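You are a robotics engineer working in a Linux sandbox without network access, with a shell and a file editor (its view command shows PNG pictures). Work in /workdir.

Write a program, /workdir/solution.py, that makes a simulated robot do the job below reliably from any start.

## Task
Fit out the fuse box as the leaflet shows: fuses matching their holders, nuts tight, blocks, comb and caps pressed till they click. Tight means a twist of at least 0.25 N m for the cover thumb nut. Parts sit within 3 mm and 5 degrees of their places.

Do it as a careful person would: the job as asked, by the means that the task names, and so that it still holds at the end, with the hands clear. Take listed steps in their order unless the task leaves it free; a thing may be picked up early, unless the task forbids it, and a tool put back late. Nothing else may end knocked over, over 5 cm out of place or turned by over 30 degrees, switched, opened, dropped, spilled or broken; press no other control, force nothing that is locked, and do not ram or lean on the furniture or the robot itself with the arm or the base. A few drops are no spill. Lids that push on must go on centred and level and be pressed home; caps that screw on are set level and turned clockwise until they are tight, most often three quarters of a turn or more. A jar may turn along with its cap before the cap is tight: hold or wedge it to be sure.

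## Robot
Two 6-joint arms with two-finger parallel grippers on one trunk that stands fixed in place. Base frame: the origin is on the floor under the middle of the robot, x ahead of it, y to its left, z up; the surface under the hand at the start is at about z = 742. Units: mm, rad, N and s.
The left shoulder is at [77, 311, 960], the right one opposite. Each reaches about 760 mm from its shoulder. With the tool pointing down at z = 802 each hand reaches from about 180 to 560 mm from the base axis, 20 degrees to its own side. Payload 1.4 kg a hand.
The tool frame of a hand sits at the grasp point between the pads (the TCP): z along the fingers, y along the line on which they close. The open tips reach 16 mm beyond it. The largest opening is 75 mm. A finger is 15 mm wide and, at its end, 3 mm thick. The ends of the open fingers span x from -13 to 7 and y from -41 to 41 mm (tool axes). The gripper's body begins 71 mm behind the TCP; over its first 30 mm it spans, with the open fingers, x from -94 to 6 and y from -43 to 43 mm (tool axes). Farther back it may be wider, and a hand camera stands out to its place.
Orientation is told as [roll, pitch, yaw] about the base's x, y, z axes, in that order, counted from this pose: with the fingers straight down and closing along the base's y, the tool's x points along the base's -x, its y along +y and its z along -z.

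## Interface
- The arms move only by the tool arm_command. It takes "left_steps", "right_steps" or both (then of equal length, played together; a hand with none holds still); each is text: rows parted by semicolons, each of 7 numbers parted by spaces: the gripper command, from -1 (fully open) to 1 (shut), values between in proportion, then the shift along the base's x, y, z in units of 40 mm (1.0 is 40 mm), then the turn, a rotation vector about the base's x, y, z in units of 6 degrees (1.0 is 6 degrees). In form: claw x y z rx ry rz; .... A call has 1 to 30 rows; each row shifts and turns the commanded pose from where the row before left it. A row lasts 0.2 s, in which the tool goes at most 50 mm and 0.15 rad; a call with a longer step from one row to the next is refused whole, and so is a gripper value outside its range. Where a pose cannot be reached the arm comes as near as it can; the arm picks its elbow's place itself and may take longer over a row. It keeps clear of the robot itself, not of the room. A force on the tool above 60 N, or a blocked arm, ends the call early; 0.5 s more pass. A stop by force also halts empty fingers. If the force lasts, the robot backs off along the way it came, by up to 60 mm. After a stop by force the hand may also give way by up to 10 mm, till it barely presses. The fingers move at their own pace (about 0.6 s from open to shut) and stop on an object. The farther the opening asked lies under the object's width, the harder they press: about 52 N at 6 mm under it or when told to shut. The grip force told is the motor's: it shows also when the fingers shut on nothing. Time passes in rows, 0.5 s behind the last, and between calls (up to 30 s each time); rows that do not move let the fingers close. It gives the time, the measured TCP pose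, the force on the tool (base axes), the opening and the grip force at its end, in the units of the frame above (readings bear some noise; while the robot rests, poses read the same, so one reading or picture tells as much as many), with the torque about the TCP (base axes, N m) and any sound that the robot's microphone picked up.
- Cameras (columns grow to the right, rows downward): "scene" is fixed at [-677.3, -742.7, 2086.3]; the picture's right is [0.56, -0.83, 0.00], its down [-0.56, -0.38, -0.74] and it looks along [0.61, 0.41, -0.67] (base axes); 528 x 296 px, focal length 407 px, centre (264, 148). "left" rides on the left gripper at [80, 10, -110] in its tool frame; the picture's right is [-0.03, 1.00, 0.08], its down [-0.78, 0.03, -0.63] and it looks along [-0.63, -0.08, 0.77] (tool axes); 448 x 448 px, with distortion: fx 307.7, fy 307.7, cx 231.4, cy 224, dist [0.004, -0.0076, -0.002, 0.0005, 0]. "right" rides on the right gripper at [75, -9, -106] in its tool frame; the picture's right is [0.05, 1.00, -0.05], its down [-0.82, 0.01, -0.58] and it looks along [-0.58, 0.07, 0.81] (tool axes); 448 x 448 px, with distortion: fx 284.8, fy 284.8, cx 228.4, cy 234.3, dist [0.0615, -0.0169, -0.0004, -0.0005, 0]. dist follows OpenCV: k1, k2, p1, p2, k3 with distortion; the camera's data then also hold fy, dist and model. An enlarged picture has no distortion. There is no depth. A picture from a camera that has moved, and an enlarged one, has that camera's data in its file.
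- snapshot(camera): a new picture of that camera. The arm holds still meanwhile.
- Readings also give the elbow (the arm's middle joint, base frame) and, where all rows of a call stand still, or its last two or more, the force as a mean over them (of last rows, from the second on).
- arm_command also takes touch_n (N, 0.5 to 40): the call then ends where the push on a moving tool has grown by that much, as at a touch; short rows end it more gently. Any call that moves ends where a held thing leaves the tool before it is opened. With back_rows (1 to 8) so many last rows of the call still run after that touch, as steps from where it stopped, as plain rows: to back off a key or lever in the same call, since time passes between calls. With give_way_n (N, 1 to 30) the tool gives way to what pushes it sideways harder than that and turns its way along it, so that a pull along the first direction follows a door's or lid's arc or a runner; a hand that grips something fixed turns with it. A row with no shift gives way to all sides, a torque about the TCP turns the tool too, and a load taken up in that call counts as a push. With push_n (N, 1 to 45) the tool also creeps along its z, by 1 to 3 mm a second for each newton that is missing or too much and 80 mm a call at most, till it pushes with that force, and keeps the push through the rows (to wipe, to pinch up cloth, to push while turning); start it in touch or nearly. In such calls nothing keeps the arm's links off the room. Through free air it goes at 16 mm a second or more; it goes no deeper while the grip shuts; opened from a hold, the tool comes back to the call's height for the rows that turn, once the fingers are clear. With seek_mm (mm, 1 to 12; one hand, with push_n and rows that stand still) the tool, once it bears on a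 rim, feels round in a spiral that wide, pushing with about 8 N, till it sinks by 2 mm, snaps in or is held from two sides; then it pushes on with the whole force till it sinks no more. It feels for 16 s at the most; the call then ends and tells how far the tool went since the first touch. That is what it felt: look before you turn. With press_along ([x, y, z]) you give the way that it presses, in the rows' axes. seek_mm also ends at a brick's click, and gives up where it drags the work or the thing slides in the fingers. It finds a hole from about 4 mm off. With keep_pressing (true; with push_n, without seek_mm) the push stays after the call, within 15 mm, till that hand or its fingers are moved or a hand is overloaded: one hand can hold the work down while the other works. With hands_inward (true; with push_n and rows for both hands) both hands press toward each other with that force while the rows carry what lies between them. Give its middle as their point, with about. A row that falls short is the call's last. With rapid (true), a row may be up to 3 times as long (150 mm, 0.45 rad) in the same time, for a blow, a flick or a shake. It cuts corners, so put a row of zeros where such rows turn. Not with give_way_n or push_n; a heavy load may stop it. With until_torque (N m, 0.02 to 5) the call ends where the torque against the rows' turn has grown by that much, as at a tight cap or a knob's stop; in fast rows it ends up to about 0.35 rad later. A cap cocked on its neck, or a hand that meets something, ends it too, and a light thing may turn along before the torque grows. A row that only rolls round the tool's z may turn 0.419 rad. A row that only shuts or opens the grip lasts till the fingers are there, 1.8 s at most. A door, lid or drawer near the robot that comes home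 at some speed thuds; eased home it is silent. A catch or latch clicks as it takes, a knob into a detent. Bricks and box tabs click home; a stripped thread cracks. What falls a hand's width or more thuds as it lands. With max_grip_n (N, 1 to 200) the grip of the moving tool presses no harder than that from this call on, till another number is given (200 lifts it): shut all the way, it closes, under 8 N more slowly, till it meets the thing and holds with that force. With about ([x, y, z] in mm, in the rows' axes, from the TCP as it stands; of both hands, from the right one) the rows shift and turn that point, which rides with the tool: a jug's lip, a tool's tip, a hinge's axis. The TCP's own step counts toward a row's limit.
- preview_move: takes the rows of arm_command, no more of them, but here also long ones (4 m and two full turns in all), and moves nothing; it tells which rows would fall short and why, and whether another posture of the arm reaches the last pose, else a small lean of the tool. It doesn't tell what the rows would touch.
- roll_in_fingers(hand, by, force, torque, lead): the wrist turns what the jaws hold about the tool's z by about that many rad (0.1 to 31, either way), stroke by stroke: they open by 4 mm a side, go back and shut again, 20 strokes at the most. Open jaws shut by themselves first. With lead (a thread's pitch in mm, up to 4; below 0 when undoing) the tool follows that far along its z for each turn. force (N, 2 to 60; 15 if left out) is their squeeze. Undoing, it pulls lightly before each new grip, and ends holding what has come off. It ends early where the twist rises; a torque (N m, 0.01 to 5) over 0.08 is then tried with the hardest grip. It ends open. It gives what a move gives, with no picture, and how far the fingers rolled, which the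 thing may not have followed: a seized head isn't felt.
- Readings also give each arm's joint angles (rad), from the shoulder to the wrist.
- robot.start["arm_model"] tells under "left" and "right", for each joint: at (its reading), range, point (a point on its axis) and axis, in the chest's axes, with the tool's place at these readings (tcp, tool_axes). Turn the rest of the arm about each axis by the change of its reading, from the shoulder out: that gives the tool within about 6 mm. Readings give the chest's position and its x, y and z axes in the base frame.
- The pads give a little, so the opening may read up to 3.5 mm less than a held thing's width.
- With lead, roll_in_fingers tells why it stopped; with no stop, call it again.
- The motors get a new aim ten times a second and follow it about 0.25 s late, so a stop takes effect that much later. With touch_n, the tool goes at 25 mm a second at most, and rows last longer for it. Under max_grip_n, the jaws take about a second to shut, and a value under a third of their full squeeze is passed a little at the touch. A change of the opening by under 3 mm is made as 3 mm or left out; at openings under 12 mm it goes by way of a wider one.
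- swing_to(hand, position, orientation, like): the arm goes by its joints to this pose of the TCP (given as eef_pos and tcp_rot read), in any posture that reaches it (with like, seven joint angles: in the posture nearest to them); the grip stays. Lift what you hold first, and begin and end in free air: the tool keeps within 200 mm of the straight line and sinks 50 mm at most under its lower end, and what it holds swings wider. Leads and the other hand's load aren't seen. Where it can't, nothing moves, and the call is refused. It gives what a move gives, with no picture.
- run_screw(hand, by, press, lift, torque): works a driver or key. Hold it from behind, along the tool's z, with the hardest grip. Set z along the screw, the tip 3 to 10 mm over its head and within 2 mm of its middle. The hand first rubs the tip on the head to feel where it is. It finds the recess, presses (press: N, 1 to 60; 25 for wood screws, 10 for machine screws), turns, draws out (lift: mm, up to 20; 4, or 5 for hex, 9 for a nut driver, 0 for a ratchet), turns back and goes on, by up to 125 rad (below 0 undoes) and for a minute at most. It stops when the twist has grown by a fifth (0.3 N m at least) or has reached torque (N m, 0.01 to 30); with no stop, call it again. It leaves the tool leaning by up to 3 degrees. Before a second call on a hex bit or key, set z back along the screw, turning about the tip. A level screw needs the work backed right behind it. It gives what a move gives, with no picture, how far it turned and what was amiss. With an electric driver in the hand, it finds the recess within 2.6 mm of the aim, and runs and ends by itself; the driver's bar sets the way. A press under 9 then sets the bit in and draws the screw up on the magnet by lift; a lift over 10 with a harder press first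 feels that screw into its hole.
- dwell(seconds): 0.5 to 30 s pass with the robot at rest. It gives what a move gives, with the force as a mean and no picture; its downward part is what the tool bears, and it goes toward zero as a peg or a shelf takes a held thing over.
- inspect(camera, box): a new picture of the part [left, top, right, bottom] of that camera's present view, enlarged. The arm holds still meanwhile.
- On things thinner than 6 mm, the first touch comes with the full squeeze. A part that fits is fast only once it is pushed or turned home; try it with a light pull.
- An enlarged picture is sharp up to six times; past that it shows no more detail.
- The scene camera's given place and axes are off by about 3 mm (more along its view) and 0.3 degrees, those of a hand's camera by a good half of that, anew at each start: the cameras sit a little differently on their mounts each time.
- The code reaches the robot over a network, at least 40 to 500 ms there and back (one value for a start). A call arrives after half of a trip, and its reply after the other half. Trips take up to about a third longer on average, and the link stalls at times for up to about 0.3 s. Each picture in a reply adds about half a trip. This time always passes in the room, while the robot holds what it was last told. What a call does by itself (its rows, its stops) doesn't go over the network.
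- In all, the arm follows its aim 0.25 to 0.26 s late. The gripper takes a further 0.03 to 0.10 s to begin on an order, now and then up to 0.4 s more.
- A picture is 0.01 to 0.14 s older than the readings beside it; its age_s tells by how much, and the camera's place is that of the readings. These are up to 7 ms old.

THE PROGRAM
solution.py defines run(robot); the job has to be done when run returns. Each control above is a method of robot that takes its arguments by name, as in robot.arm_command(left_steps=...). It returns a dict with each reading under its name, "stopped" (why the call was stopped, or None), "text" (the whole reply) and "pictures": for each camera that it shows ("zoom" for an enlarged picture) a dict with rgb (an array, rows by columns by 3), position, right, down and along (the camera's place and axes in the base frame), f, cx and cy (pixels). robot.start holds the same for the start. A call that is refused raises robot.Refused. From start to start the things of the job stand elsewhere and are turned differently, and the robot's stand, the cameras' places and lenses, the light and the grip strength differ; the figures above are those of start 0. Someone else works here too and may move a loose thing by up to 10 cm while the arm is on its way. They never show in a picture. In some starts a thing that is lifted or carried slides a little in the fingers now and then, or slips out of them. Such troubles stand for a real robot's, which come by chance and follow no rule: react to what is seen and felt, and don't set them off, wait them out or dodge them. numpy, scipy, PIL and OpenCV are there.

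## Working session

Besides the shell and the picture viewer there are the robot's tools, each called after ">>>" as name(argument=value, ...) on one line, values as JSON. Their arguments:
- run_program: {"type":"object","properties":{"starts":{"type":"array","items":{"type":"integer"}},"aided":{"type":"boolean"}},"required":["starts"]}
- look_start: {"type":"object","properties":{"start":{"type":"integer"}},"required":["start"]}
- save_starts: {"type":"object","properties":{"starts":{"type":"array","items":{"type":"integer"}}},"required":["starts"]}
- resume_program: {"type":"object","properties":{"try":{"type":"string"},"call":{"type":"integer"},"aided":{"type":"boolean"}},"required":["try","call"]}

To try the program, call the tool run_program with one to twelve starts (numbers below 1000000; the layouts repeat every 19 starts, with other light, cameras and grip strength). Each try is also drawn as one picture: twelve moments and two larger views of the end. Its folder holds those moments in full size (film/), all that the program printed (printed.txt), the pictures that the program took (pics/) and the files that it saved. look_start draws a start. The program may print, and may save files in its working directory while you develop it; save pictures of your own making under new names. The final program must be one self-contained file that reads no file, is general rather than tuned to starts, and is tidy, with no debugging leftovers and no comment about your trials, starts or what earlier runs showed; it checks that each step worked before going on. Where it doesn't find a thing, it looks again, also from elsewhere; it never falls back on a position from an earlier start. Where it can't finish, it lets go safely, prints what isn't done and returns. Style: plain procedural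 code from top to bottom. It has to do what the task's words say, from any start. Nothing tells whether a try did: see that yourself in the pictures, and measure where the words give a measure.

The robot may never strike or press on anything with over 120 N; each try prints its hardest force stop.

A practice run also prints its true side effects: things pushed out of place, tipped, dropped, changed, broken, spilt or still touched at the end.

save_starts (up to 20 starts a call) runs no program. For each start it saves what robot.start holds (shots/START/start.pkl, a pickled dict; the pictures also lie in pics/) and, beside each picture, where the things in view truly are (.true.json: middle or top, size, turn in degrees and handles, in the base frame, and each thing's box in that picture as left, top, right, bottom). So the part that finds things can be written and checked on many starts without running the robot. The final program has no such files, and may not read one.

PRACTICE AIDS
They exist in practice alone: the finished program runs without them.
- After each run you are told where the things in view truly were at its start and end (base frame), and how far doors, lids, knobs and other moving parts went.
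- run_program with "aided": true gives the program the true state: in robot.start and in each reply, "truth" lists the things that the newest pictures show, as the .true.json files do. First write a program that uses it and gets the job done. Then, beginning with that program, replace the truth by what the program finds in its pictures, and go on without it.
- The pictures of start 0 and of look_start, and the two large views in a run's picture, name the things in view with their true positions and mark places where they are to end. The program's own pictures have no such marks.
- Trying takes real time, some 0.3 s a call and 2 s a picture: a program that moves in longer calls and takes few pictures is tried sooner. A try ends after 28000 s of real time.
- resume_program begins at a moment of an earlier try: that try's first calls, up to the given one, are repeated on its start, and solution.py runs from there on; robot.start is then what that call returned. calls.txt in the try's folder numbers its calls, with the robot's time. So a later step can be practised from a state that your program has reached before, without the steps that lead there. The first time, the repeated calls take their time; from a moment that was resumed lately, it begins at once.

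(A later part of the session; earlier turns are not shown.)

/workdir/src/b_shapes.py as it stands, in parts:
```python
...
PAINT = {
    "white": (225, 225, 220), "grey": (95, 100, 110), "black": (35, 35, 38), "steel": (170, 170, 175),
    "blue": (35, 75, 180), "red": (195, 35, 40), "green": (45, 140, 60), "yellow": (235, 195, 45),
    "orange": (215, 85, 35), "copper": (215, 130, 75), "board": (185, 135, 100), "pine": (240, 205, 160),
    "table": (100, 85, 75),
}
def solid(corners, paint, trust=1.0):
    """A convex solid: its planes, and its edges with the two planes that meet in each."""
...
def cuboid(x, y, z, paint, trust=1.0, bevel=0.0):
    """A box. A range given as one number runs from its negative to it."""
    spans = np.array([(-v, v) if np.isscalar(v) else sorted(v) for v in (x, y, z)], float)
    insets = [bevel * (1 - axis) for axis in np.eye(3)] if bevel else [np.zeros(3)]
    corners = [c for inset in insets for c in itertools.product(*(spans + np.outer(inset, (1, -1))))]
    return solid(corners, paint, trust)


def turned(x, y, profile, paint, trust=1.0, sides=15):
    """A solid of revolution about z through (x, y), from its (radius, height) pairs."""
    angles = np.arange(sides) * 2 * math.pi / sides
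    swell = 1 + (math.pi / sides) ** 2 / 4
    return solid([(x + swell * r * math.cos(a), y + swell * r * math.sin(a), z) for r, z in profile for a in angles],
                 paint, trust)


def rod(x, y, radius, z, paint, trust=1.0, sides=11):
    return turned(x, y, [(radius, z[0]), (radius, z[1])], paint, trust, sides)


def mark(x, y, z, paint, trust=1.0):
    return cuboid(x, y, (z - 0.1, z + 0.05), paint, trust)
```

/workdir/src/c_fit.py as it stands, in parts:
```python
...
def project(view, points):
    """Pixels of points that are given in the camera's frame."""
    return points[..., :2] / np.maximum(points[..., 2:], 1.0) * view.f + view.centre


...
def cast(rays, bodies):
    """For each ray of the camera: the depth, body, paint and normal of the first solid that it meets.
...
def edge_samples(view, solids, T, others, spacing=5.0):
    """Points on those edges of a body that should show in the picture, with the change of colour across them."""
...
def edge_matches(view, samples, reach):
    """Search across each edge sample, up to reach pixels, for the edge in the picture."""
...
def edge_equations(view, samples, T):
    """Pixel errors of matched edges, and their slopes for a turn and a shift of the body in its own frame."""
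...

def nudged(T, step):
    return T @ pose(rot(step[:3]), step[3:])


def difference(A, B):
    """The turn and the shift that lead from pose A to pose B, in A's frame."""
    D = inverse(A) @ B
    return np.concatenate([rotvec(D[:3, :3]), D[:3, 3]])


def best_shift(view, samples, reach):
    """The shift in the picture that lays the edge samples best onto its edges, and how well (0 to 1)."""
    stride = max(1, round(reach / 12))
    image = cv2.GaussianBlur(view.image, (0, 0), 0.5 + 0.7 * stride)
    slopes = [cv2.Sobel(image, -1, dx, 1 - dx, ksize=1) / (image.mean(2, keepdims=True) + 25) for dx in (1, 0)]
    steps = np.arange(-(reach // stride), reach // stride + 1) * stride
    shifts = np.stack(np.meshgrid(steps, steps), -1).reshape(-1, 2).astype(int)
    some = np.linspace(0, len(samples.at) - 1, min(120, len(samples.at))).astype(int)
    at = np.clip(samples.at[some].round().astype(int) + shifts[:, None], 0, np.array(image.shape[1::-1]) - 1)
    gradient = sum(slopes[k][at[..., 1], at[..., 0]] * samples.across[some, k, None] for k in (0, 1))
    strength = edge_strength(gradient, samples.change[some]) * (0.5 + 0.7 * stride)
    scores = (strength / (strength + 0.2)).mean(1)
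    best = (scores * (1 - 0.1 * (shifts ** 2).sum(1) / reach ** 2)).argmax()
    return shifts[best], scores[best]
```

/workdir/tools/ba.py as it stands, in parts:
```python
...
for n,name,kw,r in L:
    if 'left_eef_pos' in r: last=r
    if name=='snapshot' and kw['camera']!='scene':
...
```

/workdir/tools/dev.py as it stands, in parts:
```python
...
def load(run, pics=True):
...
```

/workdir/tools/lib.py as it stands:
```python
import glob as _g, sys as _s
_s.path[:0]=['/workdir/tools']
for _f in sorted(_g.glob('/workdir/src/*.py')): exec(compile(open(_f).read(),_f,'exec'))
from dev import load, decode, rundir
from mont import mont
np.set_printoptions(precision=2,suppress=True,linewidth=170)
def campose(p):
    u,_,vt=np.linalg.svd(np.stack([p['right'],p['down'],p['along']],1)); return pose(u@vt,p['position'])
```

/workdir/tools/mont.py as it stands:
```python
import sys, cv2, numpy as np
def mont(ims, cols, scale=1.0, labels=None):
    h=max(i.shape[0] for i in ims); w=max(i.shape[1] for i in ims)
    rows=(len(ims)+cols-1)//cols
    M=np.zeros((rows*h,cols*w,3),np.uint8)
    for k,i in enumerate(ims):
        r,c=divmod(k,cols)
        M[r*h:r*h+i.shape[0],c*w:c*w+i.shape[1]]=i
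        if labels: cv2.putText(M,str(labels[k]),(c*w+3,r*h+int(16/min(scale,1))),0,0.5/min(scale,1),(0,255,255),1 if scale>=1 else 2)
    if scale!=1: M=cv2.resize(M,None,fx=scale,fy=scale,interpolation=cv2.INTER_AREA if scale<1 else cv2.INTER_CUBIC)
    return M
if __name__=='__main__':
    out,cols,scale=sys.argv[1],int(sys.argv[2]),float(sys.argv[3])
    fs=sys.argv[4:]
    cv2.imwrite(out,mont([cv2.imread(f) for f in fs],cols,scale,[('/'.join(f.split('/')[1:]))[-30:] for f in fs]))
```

View /workdir/v/a.png

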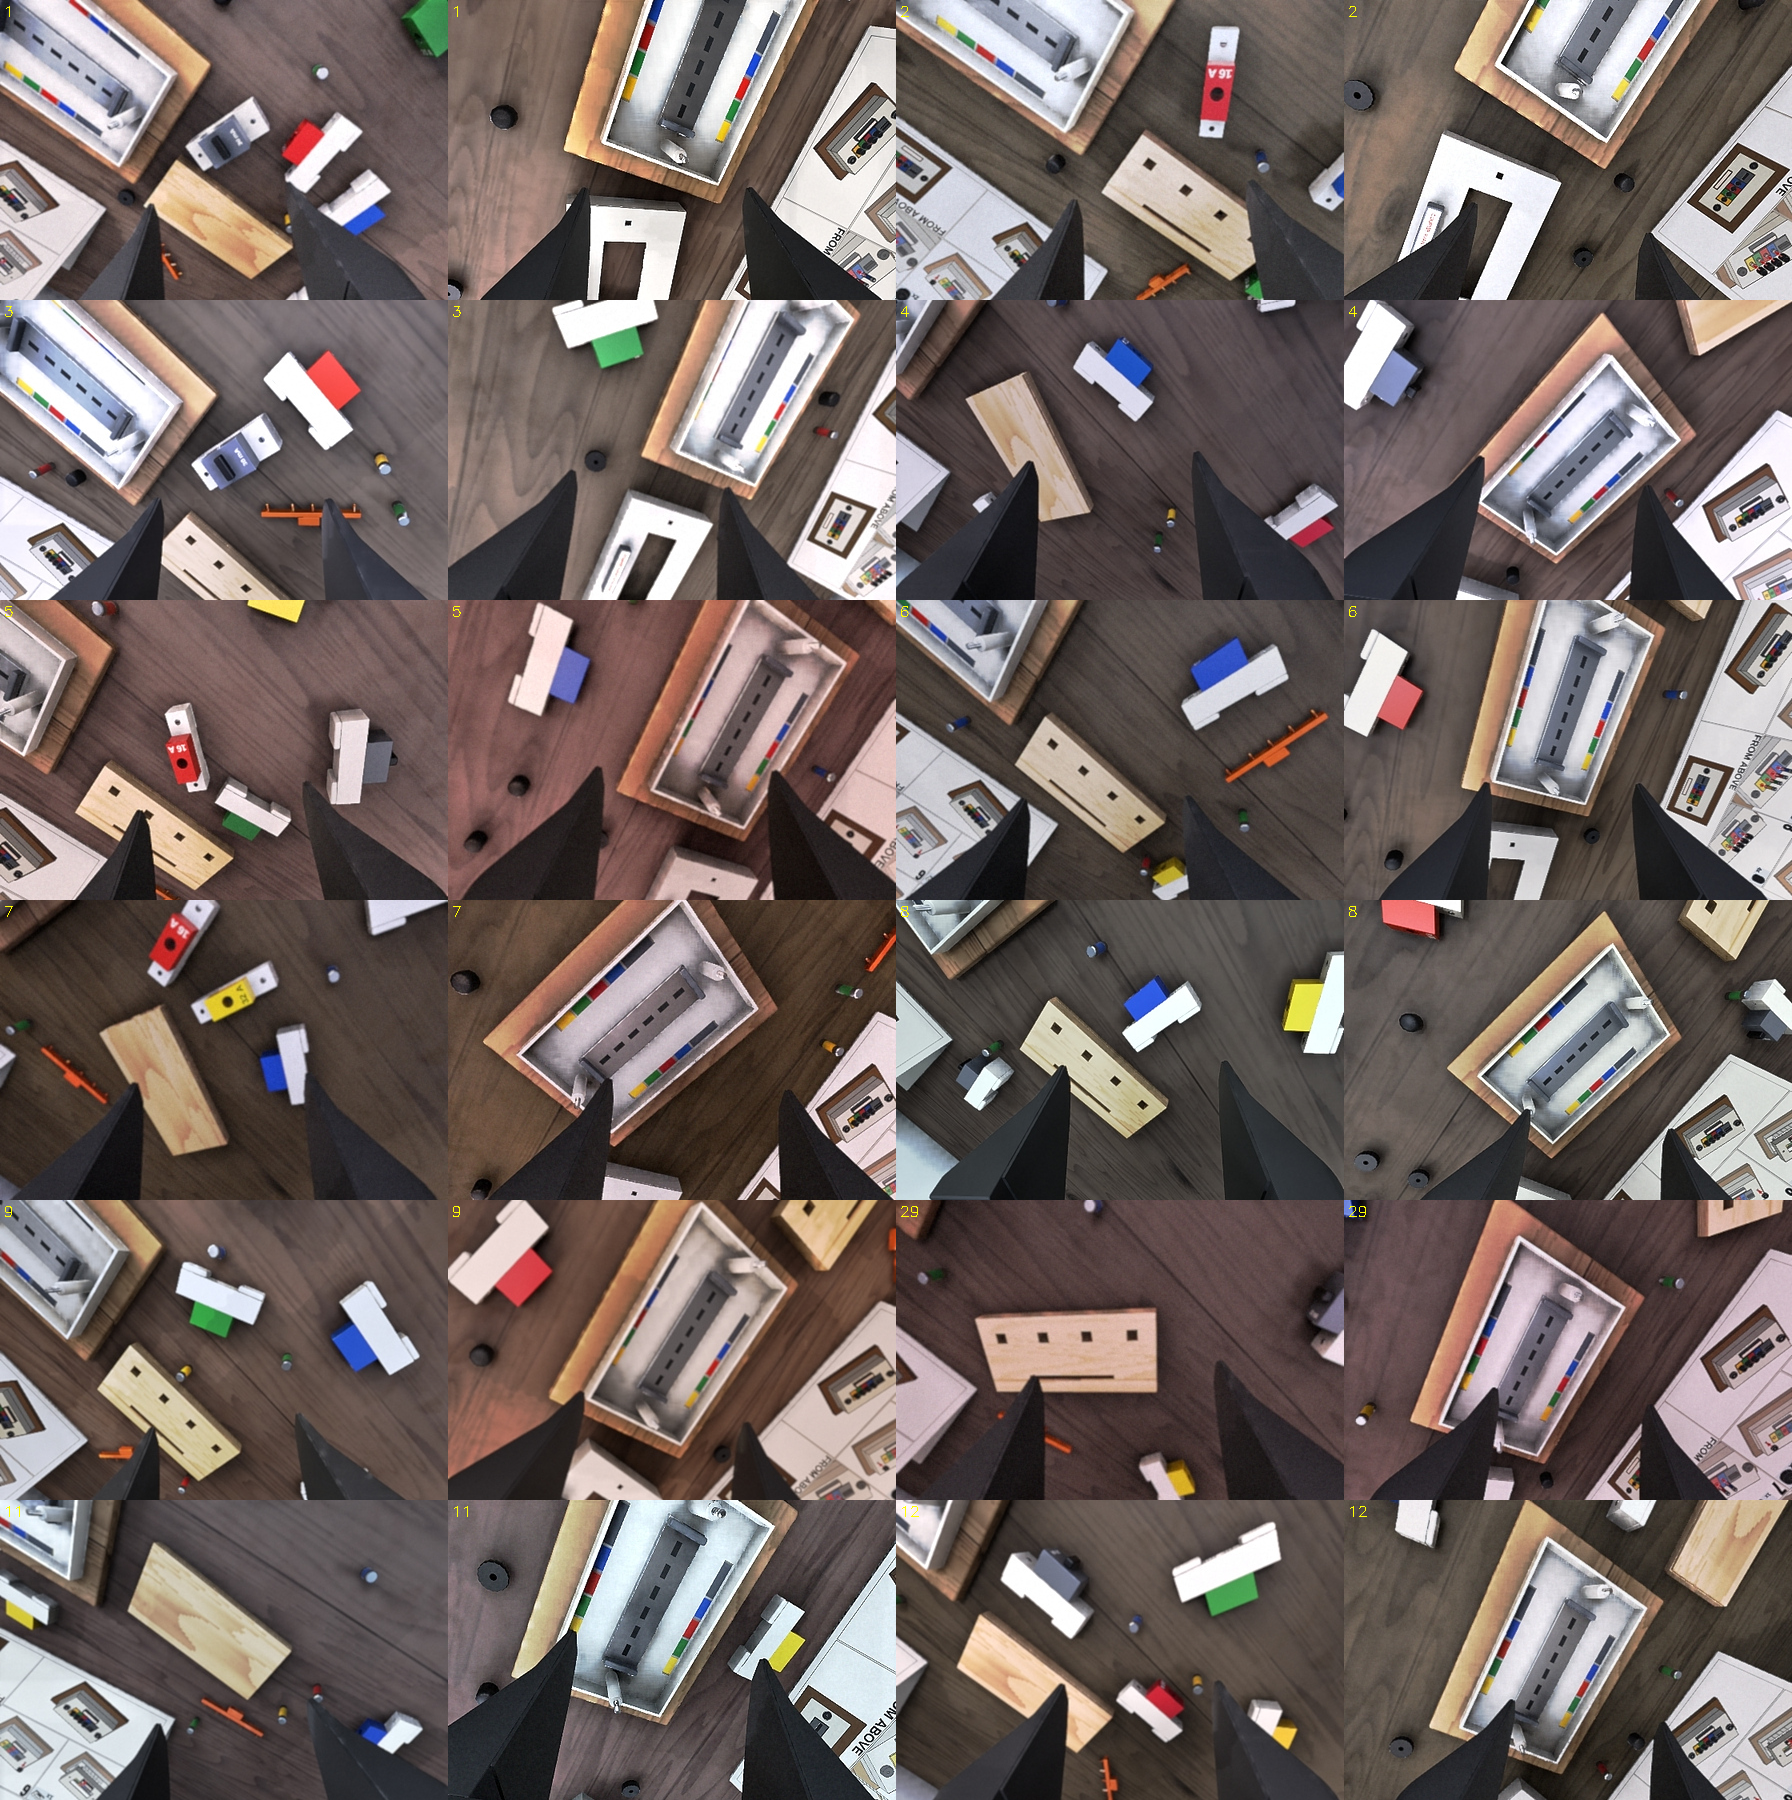

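```bash
cd /workdir && cat > src/a_kin.py <<'E'
import functools
import itertools
import math
from types import SimpleNamespace as Record

import cv2
import numpy as np
from scipy import ndimage
from scipy.spatial import ConvexHull
from scipy.spatial.transform import Rotation

# ---------------------------------------------------------------------------
# Rigid motions: 4 x 4 matrices in mm and rad, singly or in arrays
# ---------------------------------------------------------------------------
DEG = math.pi / 180
EX, EY, EZ = np.eye(3)
HANDS = ("left", "right")


def length(v):
    return np.linalg.norm(v, axis=-1)


def unit(v):
    return np.asarray(v) / np.maximum(length(v), 1e-12)[..., None]


def rot(axis, angle=1.0):
    vectors = np.asarray(angle, float)[..., None] * axis
    return Rotation.from_rotvec(vectors.reshape(-1, 3)).as_matrix().reshape(vectors.shape + (3,))


def rotvec(R):
    return Rotation.from_matrix(R.reshape(-1, 3, 3)).as_rotvec().reshape(R.shape[:-1])


def pose(R, position=(0, 0, 0)):
    T = np.zeros(np.broadcast_shapes(np.shape(R)[:-2], np.shape(position)[:-1]) + (4, 4))
    T[..., :3, :3], T[..., :3, 3], T[..., 3, 3] = R, position, 1
    return T


def shift(vector):
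    return pose(np.eye(3), vector)


def spin(axis, angle):
    return pose(rot(axis, angle))


def times(R, v):
    return (R @ np.asarray(v, float)[..., None])[..., 0]


def inverse(T):
    R = T[..., :3, :3].swapaxes(-1, -2)
    return pose(R, -times(R, T[..., :3, 3]))


def apply(T, points):
    """One point, or a list of points, carried by each pose."""
    points = np.asarray(points, float)
    if points.ndim == 1:
        return T[..., :3, :3] @ points + T[..., :3, 3]
    return points @ T[..., :3, :3].swapaxes(-1, -2) + T[..., None, :3, 3]


def nudged(T, step):
    return T @ pose(rot(step[..., :3]), step[..., 3:])


def difference(A, B):
    """The turn and the shift that lead from pose A to pose B, in A's frame."""
    D = inverse(A) @ B
    return np.concatenate([rotvec(D[..., :3, :3]), D[..., :3, 3]], -1)


# ---------------------------------------------------------------------------
# Arm kinematics. Joints: azimuth, shoulder, elbow, wrist pitch, wrist yaw, roll
# ---------------------------------------------------------------------------
SIDE = {"left": 1.0, "right": -1.0}
TOOL_DOWN = np.diag([-1.0, 1.0, -1.0])
SHOULDER_OUT, UPPER_ARM, FOREARM, ELBOW_BEND, WRIST_LINK = 20.0, 264.0, 252.2, 0.2402, 73.9
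WRIST_IN_TOOL = np.array([-44.0, 0.0, -166.4])
JOINT_LOW = np.array([-2.5, -1.535, 0.24, -1.535, -1.535, -2.059])
JOINT_HIGH = np.array([2.5, 2.059, 3.054, 1.535, 1.535, 2.059])
JOINT_USUAL = np.array([0.0, 0.5, 1.4, 1.0, 0.0, 0.0])
JOINT_STIFFNESS = np.array([80.0, 80.0, 80.0, 10.0, 10.0, 10.0])

# How far the true arm may differ from its readings: the joints' offsets, gains, give under weight and play,
# the links' lengths, the seat of the arm on the trunk and that of the camera on the hand.
ERROR_SPREAD = np.concatenate([
    np.array([0.5, 0.5, 0.5, 2.5, 2.5, 2.5]) * DEG, np.full(6, 0.4 * DEG),
    np.array([0.01, 0.05, 0.05, 0.5, 0.5, 0.5]) * DEG, np.full(6, 0.1 * DEG), np.full(3, 0.7),
    np.repeat([1.0 * DEG, 6.0], 3), np.repeat([0.2 * DEG, 1.8], 3)])


def arm_base(hand):
    return np.array([60.0, 300.0 * SIDE[hand], 960.1])


def read_joints(reply, hand):
    q, s = reply[hand + "_joint angles"], SIDE[hand]
    return np.array([-s * q[0], q[1], q[3], q[4], s * (q[5] - math.pi / 2), s * q[6]])


def read_pose(reply, hand):
    turn = Rotation.from_euler("xyz", reply[hand + "_tcp_rot"]).as_matrix()
    return pose(turn @ TOOL_DOWN, reply[hand + "_eef_pos"])


def arm_chain(hand, q):
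    """The tool's pose, and a point and the axis of each joint."""
    heading = rot(EZ, q[..., 0])
    out, across = heading[..., 0], heading[..., 1]
    points = [arm_base(hand) + 0 * out, arm_base(hand) + SHOULDER_OUT * out]
    pitch = np.cumsum(q[..., 1:4], -1) - (0, ELBOW_BEND, 0)
    for k, link in enumerate((UPPER_ARM, FOREARM, WRIST_LINK)):
        points.append(points[-1] + link * (np.sin(pitch[..., k, None]) * out + np.cos(pitch[..., k, None]) * EZ))
    wrist = heading @ rot(EY, pitch[..., 2] - math.pi)
    R = wrist @ rot(EX, q[..., 4]) @ rot(EZ, q[..., 5]) @ TOOL_DOWN
    axes = np.stack([heading[..., 2], across, across, across, wrist[..., 0], -R[..., 2]], -2)
    return pose(R, points[-1] - R @ WRIST_IN_TOOL), np.stack(points + points[-1:], -2), axes


def arm_joints(hand, T):
    """The joints for a tool pose, and the room left to their limits (rad; below 0: out of reach)."""
    R, p = T[..., :3, :3], T[..., :3, 3]
    wrist = p + R @ WRIST_IN_TOOL - arm_base(hand)
    azimuth = np.arctan2(wrist[..., 1], wrist[..., 0])
    c, s = np.cos(azimuth), np.sin(azimuth)
    z_out = R[..., 0, 2] * c + R[..., 1, 2] * s
    yaw = np.arcsin(np.clip(R[..., 1, 2] * c - R[..., 0, 2] * s, -1, 1))
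    pitch = np.arctan2(z_out, R[..., 2, 2]) % (2 * math.pi)
    r = np.hypot(wrist[..., 0], wrist[..., 1]) - SHOULDER_OUT - WRIST_LINK * np.sin(pitch)
    h = wrist[..., 2] - WRIST_LINK * np.cos(pitch)
    cosine = (r * r + h * h - UPPER_ARM ** 2 - FOREARM ** 2) / (2 * UPPER_ARM * FOREARM)
    bend = np.arccos(np.clip(cosine, -1, 1))
    lift = np.arctan2(r, h) - np.arctan2(FOREARM * np.sin(bend), UPPER_ARM + FOREARM * np.cos(bend))
    hinge = np.stack([-np.cos(pitch) * c, -np.cos(pitch) * s, np.sin(pitch)], -1)
    roll = np.arctan2(-(R[..., :, 1] * hinge).sum(-1), -(R[..., :, 0] * hinge).sum(-1))
    elbow = bend + ELBOW_BEND
    q = np.stack([azimuth, lift, elbow, pitch - lift - elbow, yaw, roll], -1)
    room = np.minimum(q - JOINT_LOW, JOINT_HIGH - q)
    room[..., 2] = np.where(cosine > 1, 1 - cosine, np.minimum(room[..., 2], 2 * (1 - cosine)))
    return q, room.min(-1)


def weight_torques(hand, q):
    """Roughly what the arm's own weight puts on each joint (N m)."""
    T, points, axes = arm_chain(hand, q)
    centres = np.stack([points[..., 1:3, :].mean(-2), points[..., 2:4, :].mean(-2),
                        points[..., 4, :] + 50 * axes[..., 4, :], apply(T, (-44, 0, -160)), apply(T, (-40, 0, -90))], -2)
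    borne = np.triu(np.ones((6, 6)))[:, 1:] * (1.3, 1.0, 0.46, 0.35, 0.7)
    levers = borne @ centres - borne.sum(1)[:, None] * points
    return 9.81e-3 * (np.cross(levers, -EZ) * axes).sum(-1)


def true_tool(hand, errors, q):
    """Where the tool truly is when the joints read q."""
    offset, gain, give, play, stretch, seat = np.split(errors[..., :-6], [6, 12, 18, 24, 27], -1)
    torques = weight_torques(hand, q)
    T, points, _ = arm_chain(hand, q + offset + gain * (q - JOINT_USUAL) + give * torques + play * np.tanh(torques / 0.03))
    T[..., :3, 3] += (stretch[..., None] * unit(np.diff(points[..., 1:5, :], axis=-2))).sum(-2) - arm_base(hand)
    return nudged(shift(arm_base(hand)), seat) @ T


def joints_for(arm, T):
    """The joint readings at which the tool truly has the pose T, and the room left to their limits."""
    aim = T
    for _ in range(3):
        q = arm_joints(arm.hand, aim)[0]
        aim = T @ inverse(true_tool(arm.hand, arm.errors, q)) @ arm_chain(arm.hand, q)[0]
    return arm_joints(arm.hand, aim)
E
python3 - <<'E'
import re
s=open('/workdir/src/b_shapes.py').read()
s=s[:s.index('def mark(')]+'''def mark(x, y, z, paint, trust=1.0):
    return cuboid(x, y, (z - 0.1, z + 0.05), paint, trust)


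COLOURS = ("blue", "red", "green", "yellow")
SHOULDER_Z, NOSE_Z, NOSE_Y, TERMINAL_Y = 29.8, 54.0, 22.0, 37.0
FLOOR_Z, RAIL_Z, RIM_Z, STUD_X, STUD_Z = 22.8, 30.0, 44.4, 85.0, 89.3
COVER_Z = 30.75
SLOT_EDGES = np.array([-62.5, -26.1, -4.0, 18.1, 40.2, 62.3])
COMB_PINS = (-48.0, -19.2, 2.9, 24.9, 47.0)


def block_shape(half, paint, top):
    return [cuboid(half, 45, (5.8, SHOULDER_Z), "white"), cuboid(half, NOSE_Y, (SHOULDER_Z, top), paint),
            cuboid(half, (18.2, 45), (0, 5.8), "white", 0.3, 1.1), cuboid(half, (-18.2, -45), (0, 5.8), "white", 0.3, 1.1)]


def box_shape(strips):
    solids = [cuboid(125, 90, (0, 19.6), "board", 0.2, 1.5), cuboid(102, 62, (19.6, FLOOR_Z), "white", 0.5),
              cuboid(68, 17.4, (FLOOR_Z, RAIL_Z), "grey")]
    solids += [mark((x - 6, x + 6), 2.5, RAIL_Z, "black") for x in range(-50, 51, 20)]
    for s in (-1, 1):
        solids += [cuboid((99 * s, 102 * s), 62, (FLOOR_Z, RIM_Z), "white"),
                   cuboid(99, (59 * s, 62 * s), (FLOOR_Z, RIM_Z), "white"),
                   cuboid((62.6 * s, 68.7 * s), 17.1, (29, 41.8), "grey", 0.5, 1),
                   rod(STUD_X * s, 0, 6, (FLOOR_Z, 72), "white", 0.5), rod(STUD_X * s, 0, 2.4, (72, STUD_Z), "steel", 0.5)]
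        solids += [mark((a + 0.8, b - 0.8), (47.7 * s, 56.4 * s), FLOOR_Z, paint)
                   for a, b, paint in zip(SLOT_EDGES, SLOT_EDGES[1:], strips)]
    return solids


def cover_shape():
    plate = (COVER_Z - 3, COVER_Z)
    solids = [cuboid(36.8, (-53.3, -38.4), (COVER_Z - 1, 45.4), "grey", 0.5, 1), mark(35, (-51.9, -39.7), 45.4, "white", 0.5)]
    for s in (-1, 1):
        solids += [cuboid(102, (22.9 * s, 62 * s), plate, "white"), cuboid((62.85 * s, 102 * s), 22.9, plate, "white"),
                   cuboid((99 * s, 102 * s), 62, (0, plate[0]), "white", 0.5),
                   cuboid(99, (59 * s, 62 * s), (0, plate[0]), "white", 0.5),
                   mark((STUD_X * s - 3.25, STUD_X * s + 3.25), 3.25, COVER_Z, "black")]
    return solids


@functools.lru_cache(None)
def shape(kind, colour=None, size=1.0):
    """The solids of a kind of thing, with the origin in the middle of its underside."""
    if size != 1:
        return [solid(s.corners * size, s.paint, s.trust) for s in shape(kind, colour)]
    if kind == "box":
        return box_shape(("grey",) + colour if colour else ())
    if kind == "cover":
        return cover_shape()
    if kind == "rack":
        return [cuboid(100, 45, (0, 20), "pine")]
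    if kind == "isolator":
        return block_shape(17.8, "grey", 53.5) + [cuboid(13, 4.2, (52.5, 63), "black", 0.1, 1)]
    if kind == "holder":
        return block_shape(10.8, colour, NOSE_Z) + [rod(0, 0, 5.65, (NOSE_Z - 0.1, NOSE_Z + 0.05), "black")]
    if kind == "comb":
        return ([cuboid(54.5, 5, (8.6, 14.5), "orange"), cuboid(12, 4.8, (13.5, 26), "orange", 1, 1)]
                + [turned(x, 0, [(1.2, 0), (2, 3), (2, 8.6)], "copper", 0.5, 7) for x in COMB_PINS])
    if kind == "fuse":
        return [turned(0, 0, [(4.15, 0), (5.15, 1), (5.15, 8.7)], "table", 0.3), rod(0, 0, 5, (8.7, 29.3), colour, 1, 15),
                turned(0, 0, [(5.15, 29.3), (5.15, 37), (4.15, 38)], "steel", 0.5)]
    if kind == "cap":
        return [turned(0, 0, [(9.4, 0), (9.4, 17.6), (8, 20), (1, 21)], "black")]
    return [rod(0, 0, 12.4, (0, 14), "black", 1, 15)]
'''
open('/workdir/src/b_shapes.py','w').write(s)
s=open('/workdir/src/c_fit.py').read()
a=s.index('def nudged'); b=s.index('def best_shift')
s=s[:a]+s[b:]
open('/workdir/src/c_fit.py','w').write(s)
E
cat > /tmp/a.py <<'E'
import sys; sys.path[:0]=['/workdir/tools']
from lib import *
import pickle
shots,things,P,X=pickle.load(open('/workdir/v/ba.pkl','rb'))
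print(' '.join(f'{k}={v:.2f}' for k,v in P.items()))
for s in (1,4,7):
    L=load(f'/workdir/runs/008_start{s}',False)
    print([t for e in L for t in e[3].get('truth',[]) if 'rack' in t['name']][:1] if isinstance(L[0][3]['truth'],list) else [t for e in L for t in e[3]['truth']['things'] if 'rack' in t['name']][:1])
print({k:v for k,v in L[5][3]['pictures']['zoom'].items() if k!='rgb'})
E
python3 /tmp/a.py
```

```text
hw=10.54 iw=17.68 y0=-42.61 y1=47.50 foot=5.75 sh=29.74 ny0=-19.43 ny1=24.35 top=53.82 itop=53.23 f0=-16.00 f1=20.52 hy=39.44 hr=2.67 sy=-32.00 sr=3.00 lx=12.76 ly0=0.35 ly1=8.70 lz=62.53 bore=5.64 by=2.82 bx=124.62 byy=89.74 bz=19.54 tx=102.17 ty=62.08 wall=3.20 rim=44.42 floor=22.81 rx=66.21 ry=17.38 rz=30.05 ex0=62.61 ex1=68.67 ey=17.12 ez=41.77 px=85.10 pr=5.99 pz=72.04 str=2.27 stz=88.79 m0=47.71 m1=56.42 mx=-62.76 pitch=22.14 ipitch=36.62 mg=1.12 slx=5.98 sly=2.45 slp=20.00 cx=101.99 cy=61.98 cz=30.76 ct=0.01 wx=62.85 wy0=-23.07 wy1=22.75 cpx=84.91 chx=3.25 hx=36.79 hy0=-53.29 hy1=-38.41 hz=45.27 lbx=35.02 lby=6.10 fr=4.89 fl=36.78 fc=8.47 fb=-0.18 fbr=4.75 kr=9.40 kz=17.59 kr2=7.95 kz2=20.00 kz3=21.00 nr=12.14 nz=13.66 nh=2.80 ox0=-54.90 ox1=54.50 oy=4.58 oz0=8.55 oz1=14.44 otx=11.99 oty=4.78 otz=25.74 opr=1.07 op0=-48.12 op1=-19.29 op4=46.95 opt=2.98 opr0=1.04
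[]
[]
[{'name': 'fuse rack', 'centre': [631.0, 271.0, 745.0], 'size': [188.0, 84.0, 19.0], 'yaw': -117.0, 'tilt': 180, 'foot_top_z': [736.0, 754.0]}]
{'position': array([ 239.2,  455.2, 1095.2]), 'right': array([-0.04,  0.99,  0.11]), 'down': array([ 0.84, -0.03,  0.54]), 'along': array([ 0.54,  0.11, -0.83]), 'f': 563.2, 'cx': 393.9, 'cy': 383.4, 'age_s': 0.019}
```

```bash
cd /workdir && cat >> src/c_fit.py <<'E'


def fit_edges(views, solids, T, others, spread, reaches=(4.0, 2.5, 1.5)):
    """Lay a body's edges onto those in the views, searching within these reaches (mm) in turn.

    Spread is how far the pose T may be off: in tilt, in heading, sideways and in height."""
    axes = np.kron(np.eye(2), T[:3, :3])
    start, prior = T, axes.T @ np.diag(np.array(spread, float)[[0, 0, 1, 2, 2, 3]] ** -2) @ axes
    for reach in reaches:
        matches = []
        for view in views:
            to_camera = inverse(view.camera)
            hiding = [(s, to_camera @ P) for s, P in others] + view.riders
            samples = edge_samples(view, solids, to_camera @ T, hiding)
            if len(samples.at) > 5:
                samples.scale = view.f / apply(to_camera @ T, samples.points)[:, 2].mean()
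                samples.reach = int(np.clip(reach * samples.scale, 2, 30))
                matches.append((view, edge_matches(view, samples, samples.reach)))
        if not matches:
            return Record(T=start, information=prior, support=0.0, seen=0.0)
        for narrowing in (1, 2, 4, 4):
            information, gradient, agreeing = prior.copy(), prior @ difference(start, T), 0.0
            for view, samples in matches:
                errors, slopes = edge_equations(view, samples, inverse(view.camera) @ T)
                weights = samples.quality * samples.trust
                agreeing += weights @ np.exp(-0.5 * (errors / (0.8 + 0.25 * samples.scale)) ** 2)
                weights = weights / (1 + (errors * narrowing / samples.reach) ** 2)
                information += slopes.T @ (slopes * weights[:, None])
                gradient += slopes.T @ (weights * errors)
            T = nudged(T, -np.linalg.solve(information, gradient))
    return Record(T=T, information=information, support=agreeing / sum(s.trust.sum() for _, s in matches),
                  seen=sum(5 * len(s.at) / s.scale for _, s in matches))
E
cat >> src/b_shapes.py <<'E'


def corners_of(solids):
    return np.concatenate([s.corners for s in solids])


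def middle_of(solids):
    corners = corners_of(solids)
    return (corners.min(0) + corners.max(0)) / 2


def resting_poses(kind, solids):
    """The ways a thing can lie on a level top at height 0, with its middle over the origin; upright comes first."""
    turns = {"holder": [(EY, 90), (EY, 180), (EX, 90)], "isolator": [(EY, 90), (EX, 90)], "fuse": [(EY, 90)],
             "cap": [(EY, 90)], "nut": [(EY, 90)], "comb": [(EX, 90), (EX, -90), (EX, 180)]}.get(kind, [])
    poses = [spin(axis, angle * DEG) @ shift(-middle_of(solids)) for axis, angle in [(EZ, 0)] * (kind != "comb") + turns]
    return [shift(-apply(T, corners_of(solids))[:, 2].min() * EZ) @ T for T in poses]


@functools.lru_cache(None)
def gripper_shape(gap):
    """What the gripper hides from its own camera, with a margin."""
    solids = [cuboid((-94, 8), 65, (-100, -60), "black", 0)]
    for s in (-1, 1):
        cuts = [[(x, s * (gap / 2 + y), z) for x in (back, 9) for y in (-2, thick)]
                for z, back, thick in ((19, -8, 5), (-12, -37, 11), (-45, -80, 25), (-70, -92, 25))]
        solids += [solid(cuts[0] + cuts[1], "black", 0), solid(cuts[1] + cuts[2] + cuts[3], "black", 0)]
    return solids
E
cat > src/d_find.py <<'E'


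# ---------------------------------------------------------------------------
# Finding things by their colours
# ---------------------------------------------------------------------------
TINTS = ("table", "white", "grey", "black", "blue", "red", "green", "yellow", "orange", "wood", "hidden")
HIDDEN = TINTS.index("hidden")
SHOWS_AS = {
    "white": {"white": 1, "grey": 0.5}, "grey": {"grey": 1, "black": 0.7, "table": 0.4, "blue": 0},
    "black": {"black": 1, "grey": 0.5, "table": -0.3}, "steel": {"white": 1, "grey": 1, "black": 0.5, "table": 0},
    "blue": {"blue": 1}, "red": {"red": 1, "orange": 0.5}, "green": {"green": 1}, "yellow": {"yellow": 1, "wood": 0},
    "orange": {"orange": 1, "red": 0.7}, "board": {"wood": 1, "orange": 0.5, "yellow": 0.5, "table": 0},
    "pine": {"wood": 1, "yellow": 0, "white": -0.5},
}


def outline_mask(view, bodies, margin=0):
    """The pixels that these bodies (posed in the camera's frame) cover."""
    mask = np.zeros(view.image.shape[:2], np.uint8)
    for solids, T in bodies:
        for s in solids:
            corners = apply(T, s.corners)
            if corners[:, 2].max() > 1:
                cv2.fillConvexPoly(mask, cv2.convexHull(project(view, corners).clip(-3e4, 3e4).astype(np.int32)), 1)
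    return cv2.dilate(mask, np.ones((2 * margin + 1,) * 2, np.uint8)) > 0


def tint_map(view):
    """The tint of each pixel, with a hidden border."""
    hue, saturation, value = cv2.split(cv2.cvtColor(view.image, cv2.COLOR_RGB2HSV))
    hidden = outline_mask(view, view.riders)
    table = min(np.percentile(value[~hidden], 35), 115)
    small = cv2.resize(np.where(hidden, table, np.minimum(value, 1.5 * table)).astype(np.uint8), None, fx=0.25, fy=0.25)
    around = cv2.resize(cv2.medianBlur(small, 2 * int(view.f / 50) + 1), value.shape[::-1])
    hue = (hue + 30) % 360 - 30
    vivid = saturation * value / (value + 12)
    tests = {
        "hidden": hidden,
        "blue": (hue > 205) & (hue < 255) & (vivid > 0.36), "green": (hue > 85) & (hue < 170) & (vivid > 0.25),
        "red": (hue < 10) & (vivid > 0.45), "orange": (hue < 28) & (vivid > 0.62),
        "yellow": (hue > 36) & (hue < 70) & (vivid > 0.52),
        "wood": (hue > 8) & (hue < 65) & (vivid > 0.16) & (value > 1.5 * table),
        "black": value < 0.68 * around, "white": (vivid < 0.22) & (value > 1.55 * table),
        "grey": (vivid < 0.05) | ((hue > 170) & (hue < 280)),
    }
    tints = np.select(list(tests.values()), [TINTS.index(name) for name in tests]).astype(np.uint8)
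    tints[[0, -1]] = tints[:, [0, -1]] = HIDDEN
    return tints


@functools.lru_cache(None)
def colour_probes(kind, colour, size, rest):
    """For nine ways of looking at a resting thing: points on it and round it, and what each tint scores there."""
    solids = shape(kind, colour, size)
    T = resting_poses(kind, solids)[rest]
    names = [name for name in SHOWS_AS if any(s.paint == name for s in solids)]
    own = [max(SHOWS_AS[name], key=SHOWS_AS[name].get) for name in names if name != "black" or len(names) == 1]
    rules = [(SHOWS_AS[name], -1) for name in names] + [({tint: -1 for tint in own}, 1)]
    table = np.array([[rule.get(tint, other) for tint in TINTS[:HIDDEN]] + [0] for rule, other in rules], np.float32)
    cameras = np.array([rot(EZ, k * math.pi / 4) @ rot(EX, math.pi + 0.6 * (k > 0)) for k in range(9)])
    random, points, rows = np.random.default_rng(0), [], []
    for R in cameras:
        camera = pose(R, -450 * R[:, 2])
        seen = apply(inverse(camera) @ T, corners_of(solids))
        flat = seen[:, :2] / seen[:, 2:]
        step = math.sqrt(np.ptp(flat, axis=0).prod()) / 36
        grid = np.meshgrid(*(np.arange(a - 6 * step, b + 6 * step, step) for a, b in zip(flat.min(0), flat.max(0))), [1.0])
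        rays = np.concatenate(grid, -1)
        depth, _, paint, _ = cast(rays.reshape(-1, 3), [(solids, inverse(camera) @ T)])
        depth = depth.reshape(rays.shape[:2])
        away, nearest = ndimage.distance_transform_edt(np.isinf(depth), return_indices=True)
        groups = [(paint == PAINT[name]).all(1) for name in names] + [((away > 2) & (away < 5)).ravel()]
        chance = sum(group / math.sqrt(group.sum() + 5) for group in groups)
        picked = random.choice(len(chance), 130, replace=False, p=chance / chance.sum())
        points.append(apply(inverse(T) @ camera, (rays * depth[tuple(nearest)][..., None]).reshape(-1, 3)[picked]))
        rows.append(np.argmax(groups, 0)[picked])
    return Record(T=T, points=np.array(points, np.float32), rows=np.array(rows), table=table,
                  towards=-cameras[:, :, 2] @ T[:3, :3])


def colour_scores(view, probes, poses):
    """How well the view's tints agree with a thing at each of these poses (up to 1), and the share that shows."""
    T = inverse(view.camera) @ poses
    way = (inverse(T)[:, :3, 3] @ probes.towards.T).argmax(1)
    at = (project(view, apply(T.astype(np.float32), probes.points[way])) + 0.5).clip(0, len(view.tints) - 1).astype(int)
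    tints = view.tints[at[..., 1], at[..., 0]]
    return probes.table[probes.rows[way], tints].mean(1), (tints != HIDDEN).mean(1)


def colour_search(view, thing, rest, table_z, count):
    """The best few places for a thing that rests on the table in this way, by the tints of one view."""
    probes = colour_probes(thing.kind, thing.colour, thing.size, rest)
    tints, anchor, step, turns = {
        "box": (("grey", "black", "table"), (0, 0, RAIL_Z), 18, 24), "cover": (("white",), (82, 0, COVER_Z), 18, 24),
        "rack": (("wood",), (0, 0, 20), 20, 24), "leaflet": (("white",), (0, 0, 0), 30, 24),
        "isolator": (("white",), (0, 33, 18), 10, 24), "holder": ((thing.colour,), (0, 0, 42), 8, 24),
        "comb": (("orange", "red"), (0, 0, 17), 5, 48), "fuse": ((thing.colour,), (0, 0, 19), 2.5, 24 if rest else 1),
    }.get(thing.kind, (("black",), (0, 0, 9), 4, 12 if rest else 1))
    anchor = apply(probes.T, np.array(anchor) * thing.size)
    spots = np.stack(np.meshgrid(np.arange(150, 900, step), np.arange(-760, 760, step), table_z + anchor[2]), -1)
    seen = apply(inverse(view.camera), spots.reshape(-1, 3))
    at = project(view, seen).clip(0, len(view.tints) - 1).astype(int)
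    likely = np.isin(view.tints[at[:, 1], at[:, 0]], [TINTS.index(tint) for tint in tints])
    spots = spots.reshape(-1, 3)[likely & (length(seen) < 1.7 * (view.camera[2, 3] - table_z))]
    places = np.array([(*spot, 2 * math.pi * k / turns) for spot in spots for k in range(turns)]).reshape(-1, 4)

    def rated(places):
        poses = pose(rot(EZ, places[:, 3]), places[:, :3]) @ shift(-anchor) @ probes.T
        score, share = colour_scores(view, probes, poses)
        return score / (0.7 * share + 0.3), poses

    found, scores = [], rated(places)[0] if len(places) else np.zeros(0)
    moves = np.array(list(itertools.product((0, -1, 1), (0, -1, 1), (0,), (0, -1, 1)))) * (step, step, 0, (turns > 1) * 6.3 / turns)
    while len(found) < count and len(places) and scores.max() > 0.15:
        best = places[scores.argmax()]
        scores[length(places[:, :2] - best[:2]) < 3 * step] = -1
        for fineness in (0.5, 0.5, 0.25, 0.12):
            fine, poses = rated(best + fineness * moves)
            best = best + fineness * moves[fine.argmax()]
        found.append(Record(score=fine.max(), T=poses[fine.argmax()], rest=rest, view=view))
    return found
E
cat > tools/sv.py <<'E'
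from lib import *
import time,pickle
STARTS=(1,2,3,4,5,6,7,8,9,29,11,12)
def truth_of(L):
    out=[]
    for e in L:
        t=e[3].get('truth',[]); t=t['things'] if isinstance(t,dict) else t
        for a in t:
            old=[b for b in out if b['name']==a['name'] and (np.linalg.norm(np.subtract(a['centre'],b['centre']))<10 or not('cap' in a['name'] or 'nut' in a['name']))]
            for b in old: out.remove(b)
            out.append(a)
    return out
def survey_views(s):
    L=load(f'/workdir/runs/008_start{s}'); r=L[0][3]
    arms={h:Record(hand=h,errors=np.zeros(39),mount=inverse(read_pose(r,h))@campose(r['pictures'][h])) for h in HANDS}
    views=[]
    for n,name,kw,r in L:
        if name=='inspect':
            p=r['pictures']['zoom']; a=arms[kw['camera']]; C=campose(p)
            views.append(Record(image=cv2.GaussianBlur(p['rgb'].astype(np.float32),(0,0),.7),f=p['f'],centre=np.array([p['cx'],p['cy']])-.5,camera=C,arm=a,q=arm_joints(a.hand,C@inverse(a.mount))[0],riders=[(gripper_shape(75),inverse(a.mount))]))
    for a in arms.values():
        px=np.concatenate([v.image[::4,::4].reshape(-1,3) for v in views if v.arm is a]); px=px[px.max(1)<245]; px=px[px.min(1)>np.percentile(px.min(1),92)]
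        a.gains=1/np.median(px/px.mean(1,keepdims=True),0).astype(np.float32)
    for v in views: v.image*=v.arm.gains; v.tints=tint_map(v)
    return arms,views,truth_of(L)
PAL=np.array([(70,50,40),(255,255,255),(130,130,140),(0,0,0),(0,0,255),(255,0,0),(0,200,0),(255,255,0),(255,120,0),(220,170,120),(90,0,90)],np.uint8)[:,::-1]
def bgr(v): return np.ascontiguousarray(v.image[:,:,::-1].clip(0,255).astype(np.uint8))
def draw(view,bodies,z=1):
    im=cv2.resize(bgr(view),None,fx=z,fy=z,interpolation=cv2.INTER_CUBIC); B=[(s,inverse(view.camera)@T) for s,T in bodies]
    for i,(s,T) in enumerate(B):
        e=edge_samples(view,s,T,B[:i]+B[i+1:]+view.riders,3)
        for u in e.at: cv2.circle(im,tuple(((u+.5)*z-.5).round().astype(int)),0 if z<2 else 1,(255,0,255),-1)
    return im
E
cat > /tmp/a.py <<'E'
import sys; sys.path[:0]=['/workdir/tools']
from sv import *
ims=[]
for s in (3,5,8,29):
    arms,views,tr=survey_views(s); print([a.gains for a in arms.values()])
    for k in (18,42,49): ims+=[bgr(views[k]),PAL[views[k].tints]]
cv2.imwrite('v/a.png',mont(ims,6,.66))
E
python3 /tmp/a.py
```

```text
[array([1.02, 1.02, 0.96], dtype=float32), array([0.98, 1.02, 0.99], dtype=float32)]
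[array([0.95, 1.03, 1.02], dtype=float32), array([0.91, 1.04, 1.07], dtype=float32)]
[array([1.04, 0.98, 0.98], dtype=float32), array([1.01, 0.99, 1.  ], dtype=float32)]
[array([0.94, 1.05, 1.01], dtype=float32), array([0.95, 1.06, 0.99], dtype=float32)]
```

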